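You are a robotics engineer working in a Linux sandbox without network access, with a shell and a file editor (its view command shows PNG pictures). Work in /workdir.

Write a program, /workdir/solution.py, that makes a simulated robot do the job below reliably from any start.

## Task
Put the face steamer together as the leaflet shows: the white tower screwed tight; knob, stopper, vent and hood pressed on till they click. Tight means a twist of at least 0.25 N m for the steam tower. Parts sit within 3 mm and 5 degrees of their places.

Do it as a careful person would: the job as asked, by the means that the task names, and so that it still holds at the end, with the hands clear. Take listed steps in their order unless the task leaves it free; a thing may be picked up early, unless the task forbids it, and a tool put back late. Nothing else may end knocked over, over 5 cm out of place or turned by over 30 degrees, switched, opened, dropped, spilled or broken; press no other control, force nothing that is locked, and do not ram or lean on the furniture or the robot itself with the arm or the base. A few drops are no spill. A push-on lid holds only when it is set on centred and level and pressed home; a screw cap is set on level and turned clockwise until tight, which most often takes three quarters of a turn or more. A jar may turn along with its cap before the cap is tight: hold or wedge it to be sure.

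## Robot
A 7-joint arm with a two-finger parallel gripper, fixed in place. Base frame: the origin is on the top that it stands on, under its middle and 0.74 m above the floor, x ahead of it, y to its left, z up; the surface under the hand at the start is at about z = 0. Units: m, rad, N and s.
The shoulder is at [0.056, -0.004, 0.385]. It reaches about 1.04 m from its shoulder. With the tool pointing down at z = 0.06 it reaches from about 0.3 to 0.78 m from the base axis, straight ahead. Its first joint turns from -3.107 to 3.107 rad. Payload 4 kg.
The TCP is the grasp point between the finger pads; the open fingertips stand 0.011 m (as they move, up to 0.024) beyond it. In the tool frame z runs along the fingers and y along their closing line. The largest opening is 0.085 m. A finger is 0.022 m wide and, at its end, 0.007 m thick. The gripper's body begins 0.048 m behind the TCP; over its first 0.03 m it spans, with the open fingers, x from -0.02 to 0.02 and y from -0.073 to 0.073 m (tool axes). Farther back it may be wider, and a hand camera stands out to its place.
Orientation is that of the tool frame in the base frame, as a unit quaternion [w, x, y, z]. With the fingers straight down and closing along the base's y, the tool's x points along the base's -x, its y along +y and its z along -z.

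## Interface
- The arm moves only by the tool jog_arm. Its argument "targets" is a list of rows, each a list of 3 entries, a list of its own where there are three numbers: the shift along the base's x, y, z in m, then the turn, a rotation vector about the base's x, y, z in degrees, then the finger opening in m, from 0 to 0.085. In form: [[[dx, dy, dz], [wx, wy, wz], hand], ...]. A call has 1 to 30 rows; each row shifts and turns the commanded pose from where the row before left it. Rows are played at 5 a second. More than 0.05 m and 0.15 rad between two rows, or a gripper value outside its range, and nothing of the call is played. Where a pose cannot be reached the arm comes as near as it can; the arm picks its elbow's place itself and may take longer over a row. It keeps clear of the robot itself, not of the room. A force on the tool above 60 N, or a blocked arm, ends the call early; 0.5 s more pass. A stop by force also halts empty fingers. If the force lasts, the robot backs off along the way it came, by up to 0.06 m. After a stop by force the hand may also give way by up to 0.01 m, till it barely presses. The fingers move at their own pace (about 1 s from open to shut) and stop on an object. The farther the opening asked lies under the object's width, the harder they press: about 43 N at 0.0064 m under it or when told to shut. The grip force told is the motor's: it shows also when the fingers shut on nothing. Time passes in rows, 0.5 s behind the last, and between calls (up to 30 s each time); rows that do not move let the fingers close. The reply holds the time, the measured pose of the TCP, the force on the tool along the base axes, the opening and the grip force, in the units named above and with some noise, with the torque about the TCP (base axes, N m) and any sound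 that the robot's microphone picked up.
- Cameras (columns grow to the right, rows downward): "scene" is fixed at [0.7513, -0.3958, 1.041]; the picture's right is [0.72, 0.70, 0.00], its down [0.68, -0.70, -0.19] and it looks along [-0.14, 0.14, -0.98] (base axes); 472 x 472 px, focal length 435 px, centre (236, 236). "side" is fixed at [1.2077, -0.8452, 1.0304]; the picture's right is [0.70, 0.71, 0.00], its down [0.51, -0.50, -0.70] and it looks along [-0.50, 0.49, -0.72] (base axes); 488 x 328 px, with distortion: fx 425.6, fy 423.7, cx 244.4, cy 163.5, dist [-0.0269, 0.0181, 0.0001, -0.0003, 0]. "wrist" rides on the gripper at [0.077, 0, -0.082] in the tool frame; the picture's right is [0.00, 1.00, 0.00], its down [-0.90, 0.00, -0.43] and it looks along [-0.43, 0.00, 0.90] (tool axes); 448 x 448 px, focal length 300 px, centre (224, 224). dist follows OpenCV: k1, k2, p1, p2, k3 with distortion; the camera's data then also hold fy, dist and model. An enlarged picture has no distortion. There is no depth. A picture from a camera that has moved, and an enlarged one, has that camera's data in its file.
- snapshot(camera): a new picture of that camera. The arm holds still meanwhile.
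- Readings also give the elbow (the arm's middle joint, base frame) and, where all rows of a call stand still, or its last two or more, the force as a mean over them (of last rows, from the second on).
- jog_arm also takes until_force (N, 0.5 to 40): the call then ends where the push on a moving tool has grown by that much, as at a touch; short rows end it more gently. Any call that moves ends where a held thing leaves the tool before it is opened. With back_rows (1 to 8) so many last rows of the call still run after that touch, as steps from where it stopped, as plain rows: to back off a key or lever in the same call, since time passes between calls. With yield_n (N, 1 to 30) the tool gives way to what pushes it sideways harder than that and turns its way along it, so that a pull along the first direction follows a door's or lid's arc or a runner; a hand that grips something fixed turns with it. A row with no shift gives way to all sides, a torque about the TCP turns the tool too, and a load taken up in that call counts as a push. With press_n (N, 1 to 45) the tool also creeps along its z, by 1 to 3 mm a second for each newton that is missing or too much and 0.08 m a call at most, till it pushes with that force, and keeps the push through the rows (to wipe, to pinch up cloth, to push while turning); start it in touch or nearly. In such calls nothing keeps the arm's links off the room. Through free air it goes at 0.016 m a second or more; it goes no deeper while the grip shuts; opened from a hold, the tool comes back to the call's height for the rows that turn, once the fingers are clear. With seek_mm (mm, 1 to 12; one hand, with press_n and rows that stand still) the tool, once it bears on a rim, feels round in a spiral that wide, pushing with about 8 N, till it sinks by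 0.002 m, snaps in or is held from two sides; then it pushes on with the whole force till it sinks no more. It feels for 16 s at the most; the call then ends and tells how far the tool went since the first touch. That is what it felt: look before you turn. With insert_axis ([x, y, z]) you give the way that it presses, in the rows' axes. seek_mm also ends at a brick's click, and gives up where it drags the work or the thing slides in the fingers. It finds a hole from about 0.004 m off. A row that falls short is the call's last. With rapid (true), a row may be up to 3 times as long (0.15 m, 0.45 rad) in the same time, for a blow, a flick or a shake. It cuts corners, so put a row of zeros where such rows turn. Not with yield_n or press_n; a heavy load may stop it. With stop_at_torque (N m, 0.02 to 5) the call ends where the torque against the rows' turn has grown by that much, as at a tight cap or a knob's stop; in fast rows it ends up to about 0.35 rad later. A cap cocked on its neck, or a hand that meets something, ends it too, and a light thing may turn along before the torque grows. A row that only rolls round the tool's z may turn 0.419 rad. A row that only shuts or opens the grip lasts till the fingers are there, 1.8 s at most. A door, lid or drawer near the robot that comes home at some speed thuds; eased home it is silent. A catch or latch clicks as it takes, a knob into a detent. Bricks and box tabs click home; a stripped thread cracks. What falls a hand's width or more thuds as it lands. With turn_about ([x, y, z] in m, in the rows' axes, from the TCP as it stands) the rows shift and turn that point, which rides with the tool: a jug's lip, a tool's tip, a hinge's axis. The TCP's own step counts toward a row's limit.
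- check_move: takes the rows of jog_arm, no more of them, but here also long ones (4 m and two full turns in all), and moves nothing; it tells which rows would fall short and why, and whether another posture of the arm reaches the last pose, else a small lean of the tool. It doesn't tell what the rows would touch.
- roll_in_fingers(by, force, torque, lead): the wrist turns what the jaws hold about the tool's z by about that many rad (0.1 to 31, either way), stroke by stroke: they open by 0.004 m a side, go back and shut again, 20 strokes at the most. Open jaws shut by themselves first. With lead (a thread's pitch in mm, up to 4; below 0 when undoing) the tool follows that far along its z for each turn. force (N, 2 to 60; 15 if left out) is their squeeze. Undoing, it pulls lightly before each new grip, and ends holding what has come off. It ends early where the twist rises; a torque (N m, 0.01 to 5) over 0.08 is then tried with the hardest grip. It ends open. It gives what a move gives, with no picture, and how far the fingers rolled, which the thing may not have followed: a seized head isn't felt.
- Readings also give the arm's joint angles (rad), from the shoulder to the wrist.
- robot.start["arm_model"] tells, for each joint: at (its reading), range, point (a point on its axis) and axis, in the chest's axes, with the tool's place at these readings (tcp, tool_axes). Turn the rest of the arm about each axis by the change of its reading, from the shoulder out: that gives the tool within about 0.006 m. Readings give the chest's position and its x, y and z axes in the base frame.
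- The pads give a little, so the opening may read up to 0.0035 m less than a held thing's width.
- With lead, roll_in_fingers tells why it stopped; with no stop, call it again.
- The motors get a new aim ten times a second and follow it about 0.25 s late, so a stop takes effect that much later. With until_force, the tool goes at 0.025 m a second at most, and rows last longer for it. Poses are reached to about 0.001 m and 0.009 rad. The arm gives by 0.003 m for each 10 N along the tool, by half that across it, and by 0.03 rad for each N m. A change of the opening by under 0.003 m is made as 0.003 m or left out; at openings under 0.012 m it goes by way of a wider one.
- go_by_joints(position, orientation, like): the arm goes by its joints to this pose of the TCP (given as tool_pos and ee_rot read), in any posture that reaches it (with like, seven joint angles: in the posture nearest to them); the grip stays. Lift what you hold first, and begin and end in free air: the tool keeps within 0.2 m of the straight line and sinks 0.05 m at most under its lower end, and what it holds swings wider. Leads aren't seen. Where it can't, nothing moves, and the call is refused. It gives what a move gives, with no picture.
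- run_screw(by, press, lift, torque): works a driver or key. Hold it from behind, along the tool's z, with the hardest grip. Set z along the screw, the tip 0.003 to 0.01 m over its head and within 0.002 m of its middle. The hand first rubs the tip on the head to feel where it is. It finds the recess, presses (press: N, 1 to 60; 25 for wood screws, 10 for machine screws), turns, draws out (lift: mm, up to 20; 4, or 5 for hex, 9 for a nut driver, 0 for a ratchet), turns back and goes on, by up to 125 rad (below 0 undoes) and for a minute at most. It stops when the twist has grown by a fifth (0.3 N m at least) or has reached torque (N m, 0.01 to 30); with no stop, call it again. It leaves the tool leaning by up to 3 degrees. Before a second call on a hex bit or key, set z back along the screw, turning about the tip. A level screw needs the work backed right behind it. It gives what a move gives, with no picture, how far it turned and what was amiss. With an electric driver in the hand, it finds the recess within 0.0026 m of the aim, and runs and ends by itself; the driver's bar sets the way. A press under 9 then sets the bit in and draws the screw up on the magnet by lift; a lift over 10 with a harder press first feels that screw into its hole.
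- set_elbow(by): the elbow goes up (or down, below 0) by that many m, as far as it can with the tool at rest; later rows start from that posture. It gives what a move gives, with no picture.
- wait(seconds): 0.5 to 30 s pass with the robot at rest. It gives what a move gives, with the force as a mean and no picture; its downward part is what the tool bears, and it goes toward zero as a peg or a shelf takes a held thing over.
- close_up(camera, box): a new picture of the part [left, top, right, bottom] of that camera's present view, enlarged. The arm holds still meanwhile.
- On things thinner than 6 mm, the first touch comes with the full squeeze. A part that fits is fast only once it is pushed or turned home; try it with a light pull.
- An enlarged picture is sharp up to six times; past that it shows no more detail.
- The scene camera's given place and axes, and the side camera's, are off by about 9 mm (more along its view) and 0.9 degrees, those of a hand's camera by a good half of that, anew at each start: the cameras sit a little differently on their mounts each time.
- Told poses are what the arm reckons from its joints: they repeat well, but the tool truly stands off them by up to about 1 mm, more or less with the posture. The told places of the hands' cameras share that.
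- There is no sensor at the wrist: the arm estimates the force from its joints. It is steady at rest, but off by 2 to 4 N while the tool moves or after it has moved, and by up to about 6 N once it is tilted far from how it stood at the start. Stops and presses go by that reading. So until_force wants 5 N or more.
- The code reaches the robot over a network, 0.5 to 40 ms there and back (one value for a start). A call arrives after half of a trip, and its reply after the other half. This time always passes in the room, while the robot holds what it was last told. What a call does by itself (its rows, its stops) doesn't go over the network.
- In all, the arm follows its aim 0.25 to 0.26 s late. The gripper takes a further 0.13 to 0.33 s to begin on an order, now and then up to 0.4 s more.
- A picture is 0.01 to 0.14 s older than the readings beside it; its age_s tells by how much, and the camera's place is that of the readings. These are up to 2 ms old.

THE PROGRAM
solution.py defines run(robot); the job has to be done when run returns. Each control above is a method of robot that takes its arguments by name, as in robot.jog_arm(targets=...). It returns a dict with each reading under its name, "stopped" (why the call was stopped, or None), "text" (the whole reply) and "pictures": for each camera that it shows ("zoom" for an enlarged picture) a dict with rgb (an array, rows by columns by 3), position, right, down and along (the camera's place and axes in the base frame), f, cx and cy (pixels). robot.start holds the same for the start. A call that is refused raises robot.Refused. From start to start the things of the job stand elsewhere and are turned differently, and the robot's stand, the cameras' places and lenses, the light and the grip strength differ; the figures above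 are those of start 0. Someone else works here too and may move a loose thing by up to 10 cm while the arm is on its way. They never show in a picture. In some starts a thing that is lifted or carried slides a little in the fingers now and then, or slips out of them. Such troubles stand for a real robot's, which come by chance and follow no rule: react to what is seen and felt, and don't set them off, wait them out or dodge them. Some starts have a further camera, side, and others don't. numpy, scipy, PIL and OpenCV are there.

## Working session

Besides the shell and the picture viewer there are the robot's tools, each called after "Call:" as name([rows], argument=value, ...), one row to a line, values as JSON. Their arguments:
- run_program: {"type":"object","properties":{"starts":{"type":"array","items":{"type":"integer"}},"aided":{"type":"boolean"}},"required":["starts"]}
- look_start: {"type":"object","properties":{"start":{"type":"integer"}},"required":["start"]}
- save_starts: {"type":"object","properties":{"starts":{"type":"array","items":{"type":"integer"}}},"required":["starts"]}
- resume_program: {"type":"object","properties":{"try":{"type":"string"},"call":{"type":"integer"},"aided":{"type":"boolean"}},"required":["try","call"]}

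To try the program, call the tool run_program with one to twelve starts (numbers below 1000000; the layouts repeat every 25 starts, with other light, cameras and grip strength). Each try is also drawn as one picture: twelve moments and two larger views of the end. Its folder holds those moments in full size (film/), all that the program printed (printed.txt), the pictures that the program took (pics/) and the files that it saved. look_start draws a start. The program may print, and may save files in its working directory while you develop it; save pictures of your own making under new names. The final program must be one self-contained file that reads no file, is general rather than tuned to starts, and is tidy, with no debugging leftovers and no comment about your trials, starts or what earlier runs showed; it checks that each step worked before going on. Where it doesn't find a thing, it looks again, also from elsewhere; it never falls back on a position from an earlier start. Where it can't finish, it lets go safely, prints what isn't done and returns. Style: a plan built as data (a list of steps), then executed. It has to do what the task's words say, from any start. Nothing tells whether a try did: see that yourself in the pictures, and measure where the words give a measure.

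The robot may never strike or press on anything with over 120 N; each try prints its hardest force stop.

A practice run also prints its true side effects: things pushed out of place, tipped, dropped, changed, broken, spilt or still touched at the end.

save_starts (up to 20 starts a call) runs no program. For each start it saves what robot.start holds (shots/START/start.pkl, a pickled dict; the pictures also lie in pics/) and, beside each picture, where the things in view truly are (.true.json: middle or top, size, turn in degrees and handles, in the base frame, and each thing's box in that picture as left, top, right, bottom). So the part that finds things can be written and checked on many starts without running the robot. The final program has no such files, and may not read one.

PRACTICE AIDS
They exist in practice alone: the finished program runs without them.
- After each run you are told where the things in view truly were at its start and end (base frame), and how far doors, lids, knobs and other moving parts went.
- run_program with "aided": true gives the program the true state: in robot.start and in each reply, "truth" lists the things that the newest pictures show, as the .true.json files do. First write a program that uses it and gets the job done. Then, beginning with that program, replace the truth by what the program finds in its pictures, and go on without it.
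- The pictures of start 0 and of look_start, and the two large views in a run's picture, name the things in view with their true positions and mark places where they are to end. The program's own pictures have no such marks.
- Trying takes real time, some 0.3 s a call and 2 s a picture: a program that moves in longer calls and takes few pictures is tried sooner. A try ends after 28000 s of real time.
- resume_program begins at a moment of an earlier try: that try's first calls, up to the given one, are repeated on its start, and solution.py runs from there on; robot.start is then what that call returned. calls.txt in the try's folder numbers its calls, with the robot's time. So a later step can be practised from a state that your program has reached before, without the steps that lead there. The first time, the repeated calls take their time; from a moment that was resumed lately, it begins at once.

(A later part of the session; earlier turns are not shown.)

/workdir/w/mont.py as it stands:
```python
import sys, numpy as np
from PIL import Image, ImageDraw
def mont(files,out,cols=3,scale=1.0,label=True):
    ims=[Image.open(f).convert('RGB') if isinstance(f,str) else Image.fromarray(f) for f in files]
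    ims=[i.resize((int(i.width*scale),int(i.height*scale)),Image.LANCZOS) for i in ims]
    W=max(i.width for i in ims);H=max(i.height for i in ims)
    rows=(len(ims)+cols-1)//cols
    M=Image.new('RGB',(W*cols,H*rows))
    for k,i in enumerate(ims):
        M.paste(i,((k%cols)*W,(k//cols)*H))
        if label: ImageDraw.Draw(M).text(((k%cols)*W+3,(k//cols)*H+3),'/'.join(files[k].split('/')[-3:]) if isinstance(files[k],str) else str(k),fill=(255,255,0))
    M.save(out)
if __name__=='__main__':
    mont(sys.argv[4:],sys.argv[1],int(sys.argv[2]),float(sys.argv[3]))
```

View /workdir/w/a.png

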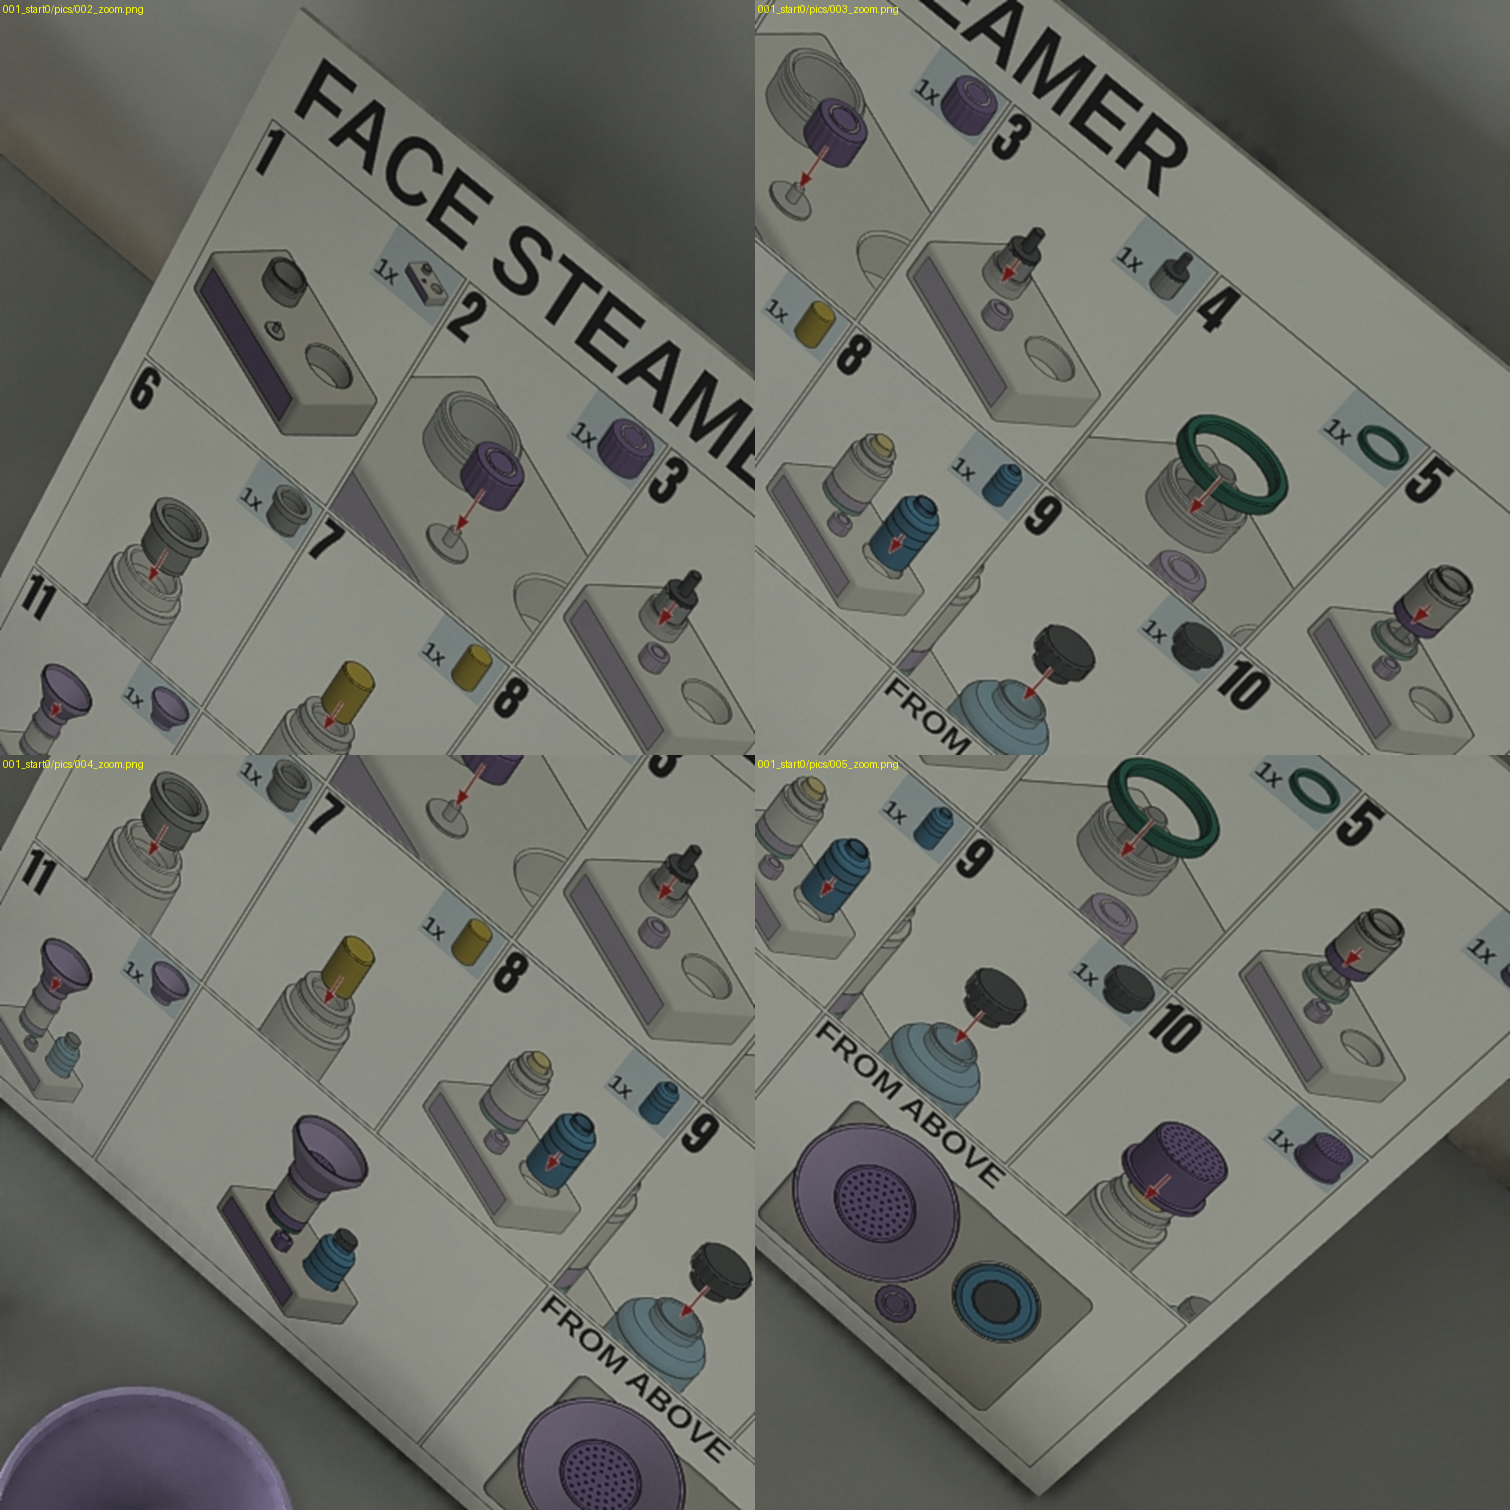

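View /workdir/w/b.png

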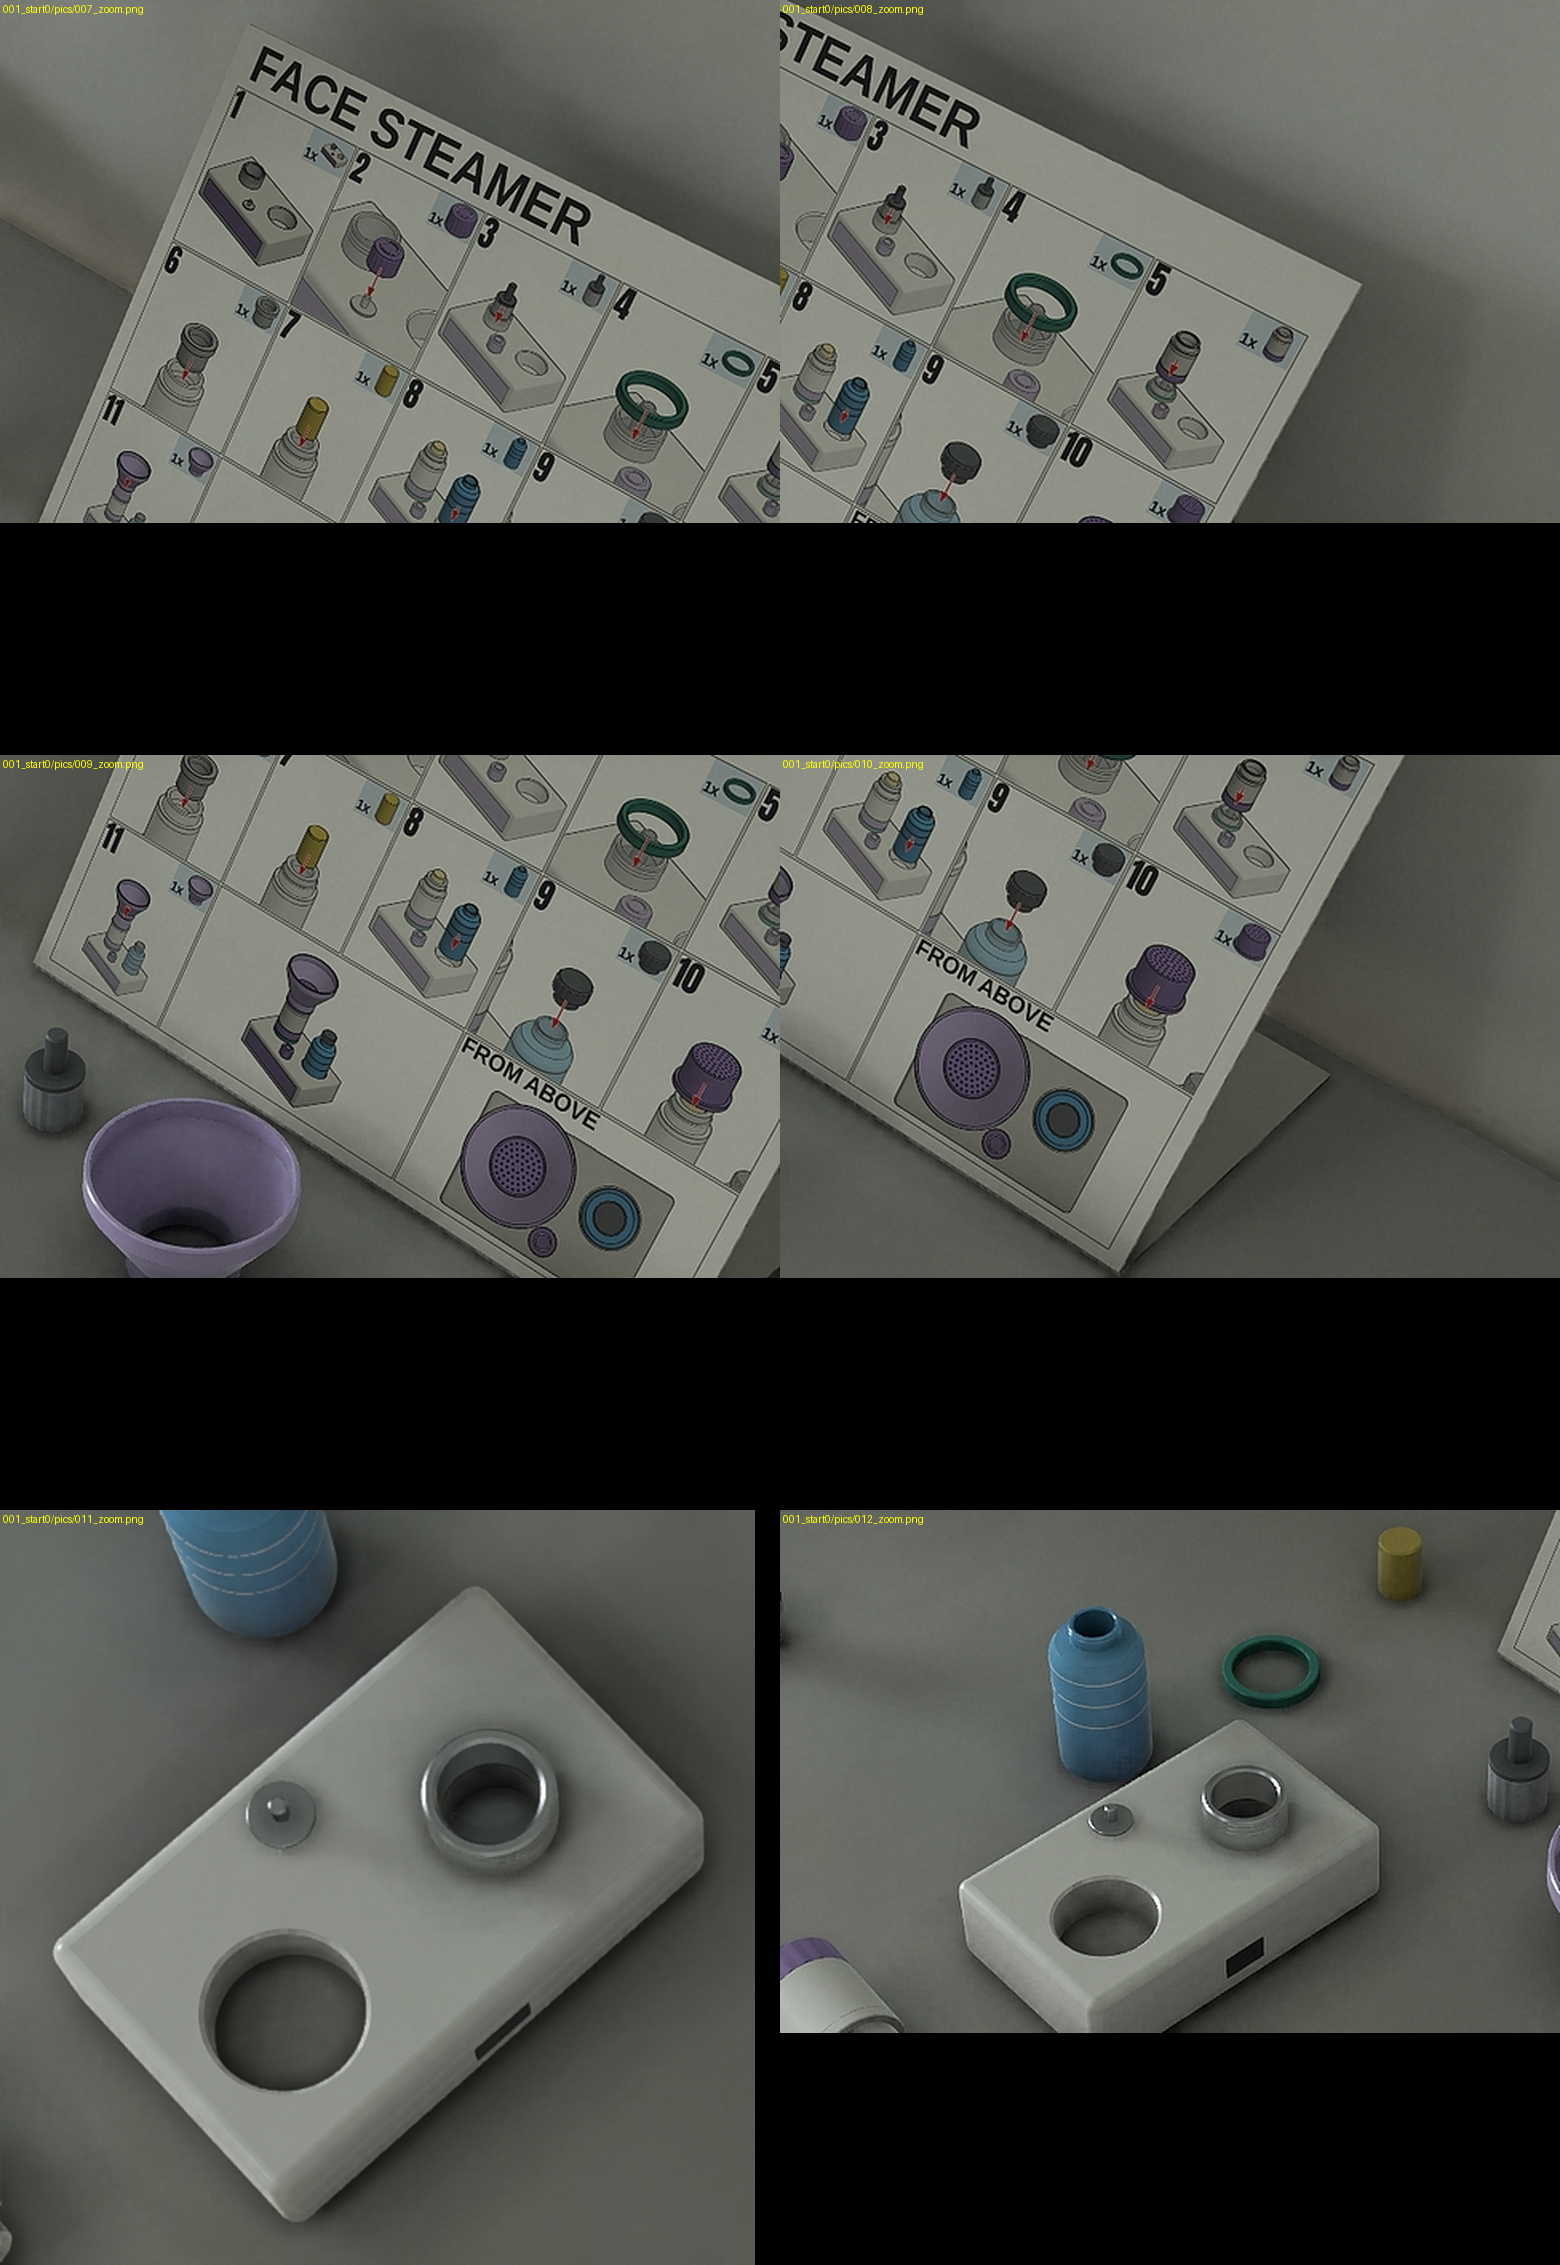

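```bash
cd /workdir; cat > w/t.py <<'E'
import json,pickle,sys,os,numpy as np
for s in range(25):
    if not os.path.exists(f'shots/{s}'): continue
    st=pickle.load(open(f'shots/{s}/start.pkl','rb'))
    T={}
    for c in st['pictures']:
        for t in json.load(open(f'shots/{s}/pics/000_{c}.true.json'))['things']: T.setdefault(t['name'],[t,[]])[1].append(c[:2])
    p=st['pictures']['scene']
    print(s,st['tool_pos'],st['ee_rot'],list(st['pictures']),p['position'],np.round(p['along'],2),p['rgb'].shape,round(p['f']))
    print('    ','; '.join(f"{n.split()[-1]} {t['centre'][:2]} {t['yaw']:.0f}{' T%d'%t['tilt'] if t['tilt'] else ''}{'' if 'sc' in c else ' NOSCENE'}" for n,(t,c) in T.items()), len(T))
    if s==0: S={n:t['size'] for n,(t,c) in T.items()}
    for n,(t,c) in T.items():
        if S.get(n)!=t['size']: print('   size',n,t['size'])
E
python3 w/t.py; python3 w/mont.py w/a.png 4 1 $(for s in 0 1 2 3 4 5 6 7 8 9 10 11; do echo shots/$s/pics/000_scene.png; done)
```

```text
0 [0.3778, -0.391, 0.3242] [0.001, 0.0, 1.0, 0.0] ['scene', 'wrist', 'side'] [ 0.7513 -0.3958  1.041 ] [-0.14  0.14 -0.98] (472, 472, 3) 435
     base [0.459, -0.248] -93; filter [0.521, -0.061] -86; seal [0.357, -0.085] 75; cup [0.128, -0.27] -83; wick [0.354, 0.02] -33; tank [0.337, -0.189] 38; knob [0.737, -0.232] 176; tower [0.412, -0.426] -6 T91; vent [0.844, -0.302] -68; hood [0.641, -0.093] -24; stopper [0.647, -0.296] -42 11
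1 [0.3191, -0.2849, 0.3124] [0.0, 0.0, 1.0, 0.0] ['scene', 'wrist', 'side'] [ 0.512  -0.6527  0.9872] [-0.01  0.36 -0.93] (472, 472, 3) 534
     base [0.532, -0.181] -5; filter [0.429, -0.356] 95; seal [0.3, -0.384] 128; cup [0.379, -0.12] -86; wick [0.39, -0.196] -2; tank [0.723, -0.267] 24; knob [0.424, -0.298] -80; tower [0.35, -0.01] -22 T91; vent [0.597, -0.309] 100; hood [0.742, -0.089] -14; stopper [0.719, -0.382] 50 11
2 [0.2966, 0.4553, 0.3051] [0.0, 0.001, 1.0, -0.001] ['scene', 'wrist', 'side'] [ 0.6339 -0.1413  1.3508] [-0.01  0.28 -0.96] (472, 472, 3) 648
     base [0.405, 0.196] -144; filter [0.418, 0.002] -6; seal [0.602, 0.093] -56; cup [0.583, -0.025] -108; wick [0.511, -0.061] 111; tank [0.696, 0.509] 2; knob [0.526, 0.135] -154; tower [0.334, -0.1] 47 T91; vent [0.731, 0.372] 131; hood [0.575, 0.362] 40; stopper [0.698, 0.292] -159; leaflet [0.353, 0.504] 46 12
   size steamer leaflet [0.42, 0.193, 0.265]
3 [0.3984, -0.2297, 0.2628] [0.0, -0.001, 1.0, 0.0] ['scene', 'wrist', 'side'] [ 0.1503 -0.8096  1.0195] [ 0.07  0.2  -0.98] (472, 472, 3) 500
     base [0.187, -0.478] -50; filter [0.109, -0.317] -34; seal [0.051, -0.565] -30; cup [0.213, -0.302] -91; wick [0.08, -0.262] -118; tank [0.324, -0.609] -19; knob [0.255, -0.4] -159; tower [-0.013, -0.426] 176 T91; vent [0.101, -0.674] 30; hood [0.499, -0.657] 86; stopper [0.301, -0.799] -114; leaflet [0.534, -0.377] -45 12
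   size steamer leaflet [0.42, 0.193, 0.265]
4 [0.4596, -0.0169, 0.3459] [0.001, 0.0, 1.0, 0.0] ['scene', 'wrist', 'side'] [ 0.3679 -0.4717  1.1275] [ 0.03  0.23 -0.97] (472, 472, 3) 500
     base [0.436, -0.212] -1; filter [0.336, -0.324] 80; seal [0.114, -0.248] 144; cup [-0.007, -0.22] 87; wick [0.435, -0.105] -167; tank [0.693, -0.405] -1; knob [0.68, -0.283] -137; tower [0.451, -0.382] 99 T91; vent [0.704, -0.055] -6; hood [0.53, -0.078] 96; stopper [0.791, -0.343] 157; leaflet [0.67, 0.109] 0 12
   size steamer leaflet [0.42, 0.193, 0.265]
5 [0.4595, 0.0213, 0.3634] [0.001, 0.001, 1.0, 0.0] ['scene', 'wrist', 'side'] [0.4038 0.0381 1.0374] [ 0.15  0.08 -0.99] (472, 472, 3) 438
     base [0.329, 0.294] 112; filter [0.468, 0.208] -141; seal [0.35, 0.077] -100; cup [0.174, 0.279] 17; wick [0.185, 0.351] 83; tank [0.432, 0.134] 79; knob [0.848, 0.161] 44; tower [0.199, 0.021] 11 T91; vent [0.602, 0.159] -5; hood [0.688, 0.35] -109; stopper [0.645, 0.238] 95 11
6 [0.4519, 0.0818, 0.3102] [-0.001, 0.0, 1.0, 0.0] ['scene', 'wrist', 'side'] [ 0.6425 -0.6698  1.0736] [-0.17  0.36 -0.92] (472, 472, 3) 406
     base [0.614, -0.312] -166; filter [0.329, -0.192] -75; seal [0.231, -0.441] 33; cup [0.317, -0.113] 126; wick [0.43, -0.391] 52; tank [0.411, -0.255] -12; knob [0.462, -0.119] 153; tower [0.243, -0.252] 76 T91; vent [0.668, -0.13] -158; hood [0.871, -0.221] -142; stopper [0.554, -0.131] 9; leaflet [0.642, 0.104] -1 12
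   size steamer leaflet [0.42, 0.193, 0.265]
7 [0.5185, 0.071, 0.3553] [0.001, 0.001, 1.0, 0.0] ['scene', 'wrist', 'side'] [ 0.637  -0.1893  1.4496] [ 0.    0.23 -0.97] (472, 472, 3) 648
     base [0.643, 0.17] -99; filter [0.515, 0.408] -161; seal [0.495, 0.289] -80; cup [0.157, 0.121] 66; wick [0.306, 0.251] -124; tank [0.726, 0.347] 13; knob [0.776, 0.039] 25; tower [0.385, 0.129] -99 T91; vent [0.62, 0.343] 109; hood [0.871, 0.387] -106; stopper [0.616, 0.435] 130 11
8 [0.5415, -0.0454, 0.3014] [0.0, 0.0, 1.0, 0.0] ['scene', 'wrist', 'side'] [0.4245 0.4788 1.0581] [-0.03 -0.3  -0.95] (472, 472, 3) 401
     base [0.532, 0.111] -135; filter [0.756, 0.123] 51; seal [0.594, 0.431] 135; cup [0.589, 0.309] 42; wick [0.675, 0.121] -15; tank [0.345, -0.03] -35; knob [0.297, 0.067] 9; tower [0.667, 0.229] -103 T91; vent [0.582, -0.001] -63; hood [0.401, 0.267] 41; stopper [0.322, -0.176] 154; leaflet [0.576, -0.251] -131 12
   size steamer leaflet [0.42, 0.193, 0.265]
9 [0.4586, 0.2273, 0.3189] [0.0, 0.002, 1.0, 0.001] ['scene', 'wrist', 'side'] [ 0.5542 -0.1149  1.0107] [-0.01  0.33 -0.94] (472, 472, 3) 480
     base [0.384, 0.326] 94; filter [0.538, 0.283] 107; seal [0.56, 0.154] 179; cup [0.165, 0.126] -93; wick [0.219, 0.349] -109; tank [0.529, 0.365] -170; knob [0.672, 0.368] -38; tower [0.343, 0.088] 16 T91; vent [0.659, 0.256] 159; hood [0.867, 0.193] -43; stopper [0.741, 0.19] -163; leaflet [0.606, 0.58] -1 12
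   size steamer leaflet [0.42, 0.193, 0.265]
10 [0.507, 0.1054, 0.2844] [0.001, 0.0, 1.0, 0.0] ['scene', 'wrist', 'side'] [ 0.7041 -0.382   1.0145] [-0.24  0.17 -0.96] (472, 472, 3) 410
     base [0.329, -0.062] 74; filter [0.265, -0.387] 7; seal [0.263, -0.287] 131; cup [0.417, -0.212] 42; wick [0.453, -0.279] 127; tank [0.64, -0.178] 79; knob [0.488, -0.085] -55; tower [0.487, -0.4] -41 T91; vent [0.586, -0.389] -167; hood [0.645, -0.061] -82; stopper [0.807, -0.257] -34; leaflet [0.645, 0.112] 0 12
   size steamer leaflet [0.42, 0.193, 0.265]
11 [0.5338, -0.24, 0.2877] [0.0, 0.0, 1.0, 0.0] ['scene', 'wrist', 'side'] [ 0.8407 -0.0586  1.0703] [-0.27  0.22 -0.94] (472, 472, 3) 442
     base [0.461, 0.232] -171; filter [0.479, 0.382] 17; seal [0.299, 0.288] -157; cup [0.384, 0.39] -127; wick [0.238, 0.21] 111; tank [0.688, 0.13] -56; knob [0.631, 0.205] 57; tower [0.651, 0.377] 48 T91; vent [0.459, 0.066] 127; hood [0.933, 0.295] -115; stopper [0.828, -0.033] -7 11
12 [0.2009, 0.3854, 0.2732] [0.0, -0.001, 1.0, 0.001] ['scene', 'wrist', 'side'] [0.3586 0.3753 1.0814] [ 0.18 -0.17 -0.97] (472, 472, 3) 565
     base [0.516, 0.175] -38; filter [0.641, 0.213] -130; seal [0.695, 0.376] 51; cup [0.615, 0.57] -76; wick [0.648, 0.296] 62; tank [0.439, 0.382] 133; knob [0.528, -0.055] 57; tower [0.69, 0.119] 45 T91; vent [0.355, 0.231] -175; hood [0.349, 0.001] -146; stopper [0.45, 0.06] 47 11
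13 [0.2439, -0.3898, 0.3359] [0.0, 0.0, 1.0, 0.0] ['scene', 'wrist', 'side'] [ 0.6683 -0.5499  1.1083] [-0.14  0.21 -0.97] (472, 472, 3) 403
     base [0.408, -0.133] -72; filter [0.237, -0.216] 144; seal [0.145, -0.307] 65; cup [0.481, -0.286] 51; wick [0.272, -0.302] 1; tank [0.585, -0.062] -104; knob [0.725, -0.322] 34; tower [0.606, -0.251] -79 T91; vent [0.501, -0.483] 27; hood [0.932, -0.233] 148; stopper [0.699, -0.115] 135 11
14 [0.2993, -0.4536, 0.2583] [0.0, 0.0, 1.0, 0.0] ['scene', 'wrist', 'side'] [ 0.7205 -0.5091  1.0553] [-0.19  0.22 -0.96] (472, 472, 3) 423
     base [0.395, -0.202] 0; filter [0.55, -0.272] -5; seal [0.372, -0.396] -54; cup [0.297, -0.103] 11; wick [0.236, -0.179] -96; tank [0.582, -0.199] -118; knob [0.178, -0.241] -119; tower [0.218, -0.387] -82 T91; vent [0.666, -0.379] -123; hood [0.758, -0.186] -8; stopper [0.762, -0.31] 10 11
15 [0.3945, -0.2369, 0.271] [0.0, 0.0, 1.0, 0.0] ['scene', 'wrist', 'side'] [ 0.469  -0.7327  1.3934] [ 0.    0.3  -0.95] (472, 472, 3) 648
     base [0.48, -0.149] 174; filter [0.332, -0.179] -45; seal [0.21, -0.423] 65; cup [0.537, -0.284] 16; wick [0.323, -0.104] 42; tank [0.612, -0.304] -77; knob [0.428, -0.264] -115; tower [0.209, -0.173] 40 T91; vent [0.704, -0.239] 142; hood [0.705, -0.089] -120; stopper [0.795, -0.276] -32 11
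16 [0.4252, -0.0043, 0.3498] [0.0, 0.001, 1.0, 0.001] ['scene', 'wrist', 'side'] [ 0.4309 -0.4147  1.067 ] [ 0.01  0.15 -0.99] (472, 472, 3) 456
     base [0.463, -0.116] -126; filter [0.343, -0.266] 132; seal [0.119, -0.254] 23; cup [0.206, -0.32] 27; wick [0.385, -0.421] -107; tank [0.616, -0.269] -18; knob [0.467, -0.253] 9; tower [0.22, -0.212] 42 T91; vent [0.468, -0.338] 110; hood [0.752, -0.085] -171; stopper [0.869, -0.3] -20; leaflet [0.641, 0.108] 0 12
   size steamer leaflet [0.42, 0.193, 0.265]
17 [0.3099, 0.3104, 0.2802] [0.0, 0.0, 1.0, 0.0] ['scene', 'wrist', 'side'] [0.6941 0.0141 1.0469] [-0.09  0.15 -0.98] (472, 472, 3) 452
     base [0.487, 0.383] 3; filter [0.448, 0.228] 171; seal [0.395, 0.125] -161; cup [0.386, 0.273] 0; wick [0.308, 0.192] -50; tank [0.619, 0.071] 21; knob [0.863, 0.167] 168; tower [0.533, 0.245] 52 T91; vent [0.718, 0.094] -66; hood [0.808, 0.346] 80; stopper [0.713, -0.009] 4; cap [-0.03, 0.338] 0 12
   size red spindle cap [0.018, 0.018, 0.015]
18 [-0.0789, -0.42, 0.3102] [0.0, -0.001, 1.0, -0.001] ['scene', 'wrist', 'side'] [-0.0865 -0.7398  1.0047] [ 0.24  0.22 -0.95] (472, 472, 3) 532
     base [0.137, -0.422] -45; filter [-0.007, -0.569] 47; seal [0.186, -0.199] -16; cup [-0.028, -0.361] -125; wick [0.031, -0.281] 50; tank [0.207, -0.337] 31; knob [0.28, -0.394] 36; tower [0.05, -0.48] 67 T91; vent [0.202, -0.706] 14; hood [0.38, -0.567] 10; stopper [0.163, -0.579] -163 11
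19 [0.3514, -0.2969, 0.3562] [0.0, 0.0, 1.0, 0.0] ['scene', 'wrist', 'side'] [ 0.4177 -0.2229  1.1086] [-0.01 -0.02 -1.  ] (472, 472, 3) 347
     base [0.491, -0.057] -54; filter [0.312, -0.108] -160; seal [0.21, 0.184] 107; cup [0.598, 0.022] -107; wick [0.481, 0.134] -162; tank [0.29, -0.188] 172; knob [0.626, -0.203] 106; tower [0.19, 0.045] 114 T91; vent [0.593, -0.384] 81; hood [0.433, -0.256] -3; stopper [0.772, -0.272] -60 11
```

View /workdir/w/a.png

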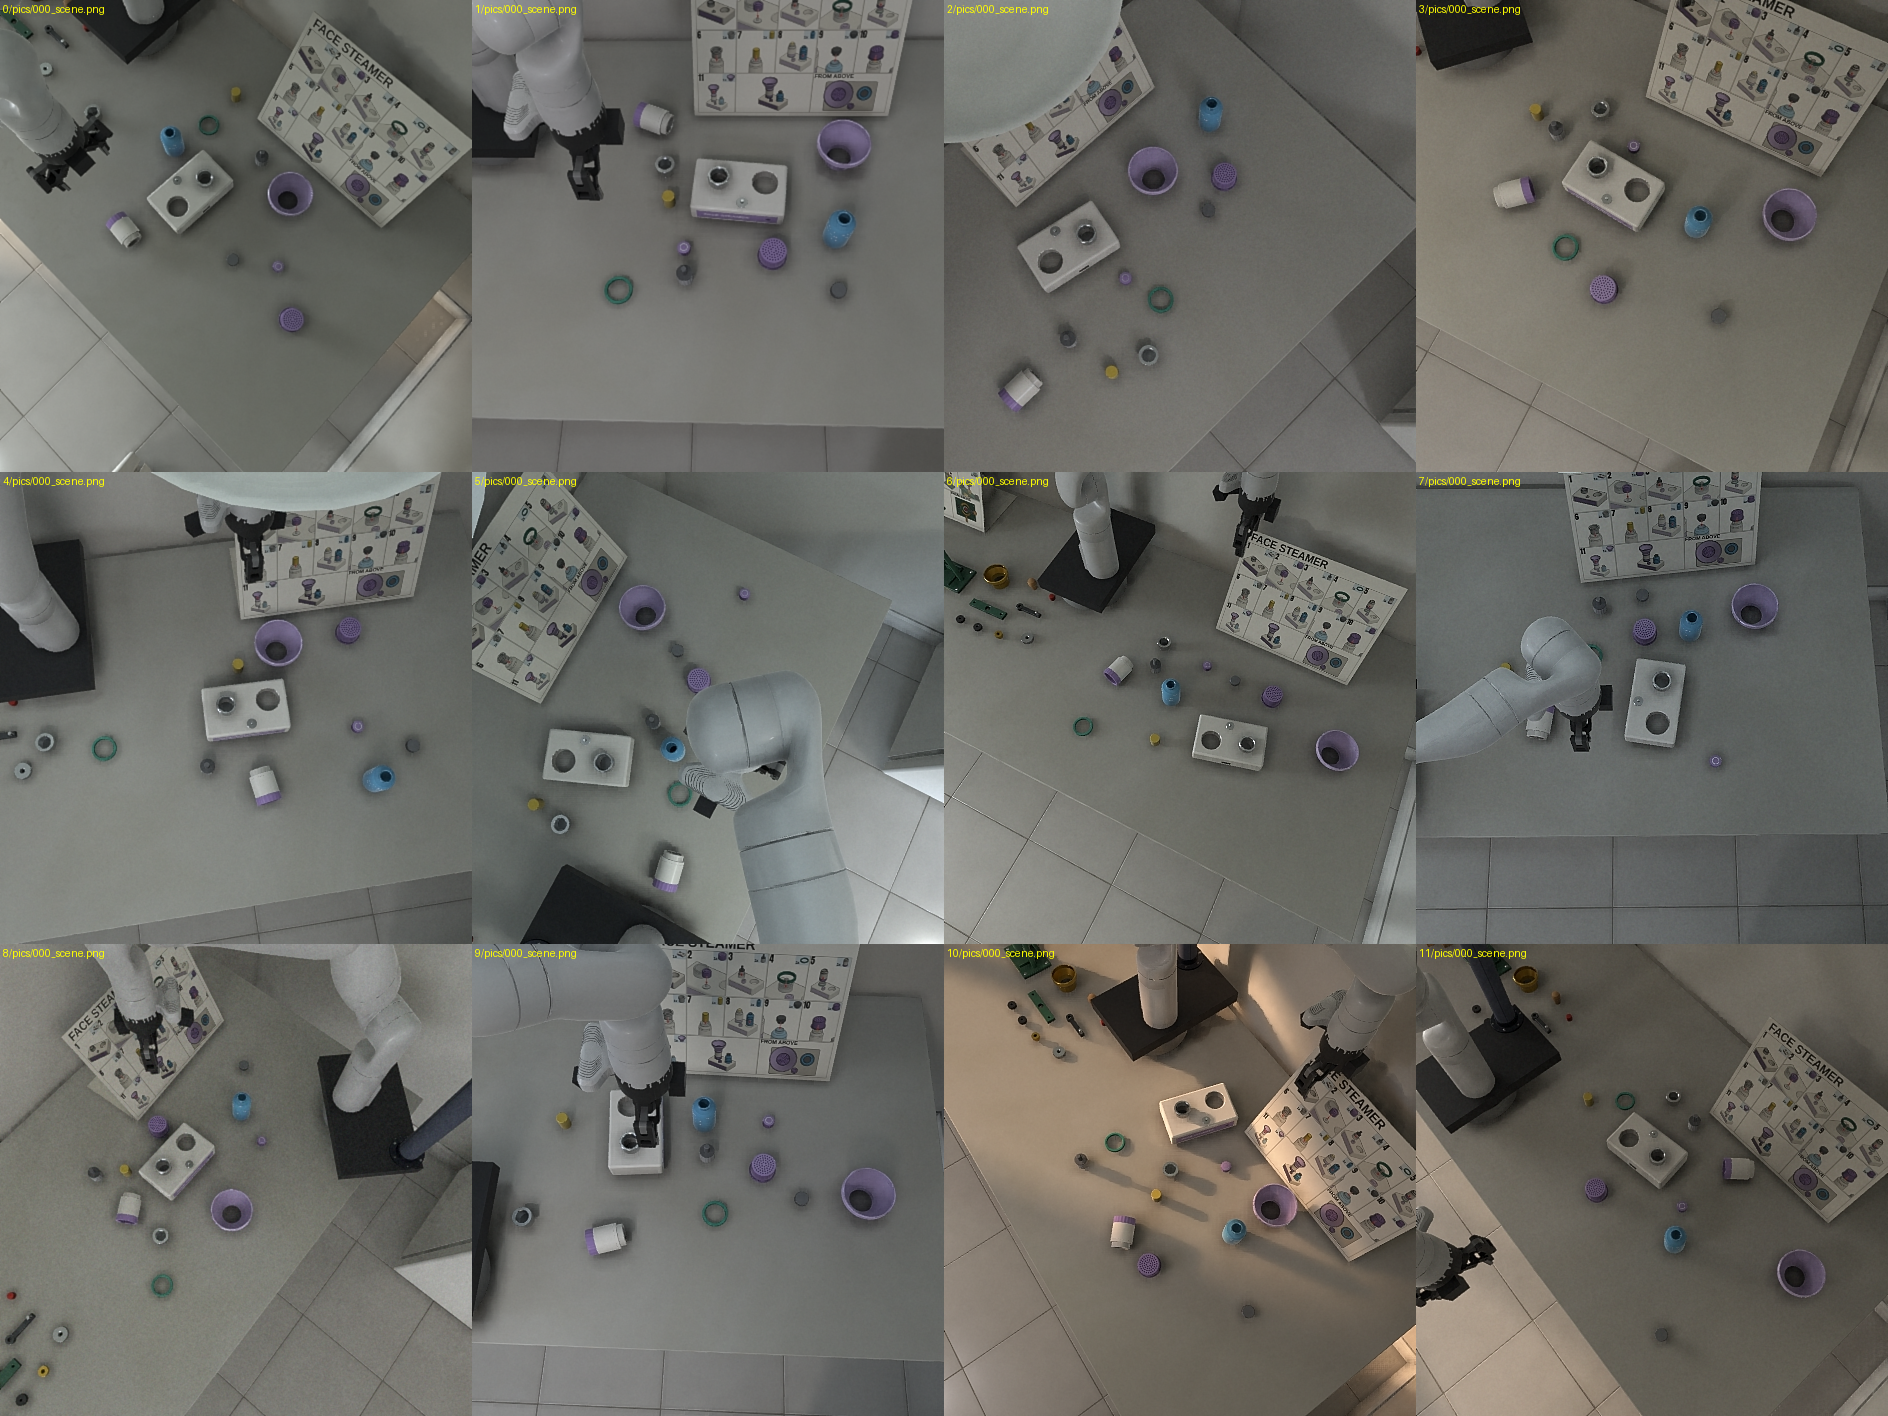

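```bash
cd /workdir; python3 w/mont.py w/a.png 4 1 $(for s in 12 13 14 15 16 17 18 19; do echo shots/$s/pics/000_scene.png; done); python3 w/mont.py w/b.png 4 1 $(for s in 0 1 2 3 4 5 6 7 8 9 10 11 12 13 14 15; do echo shots/$s/pics/000_side.png; done)
```

```text
(no output)
```

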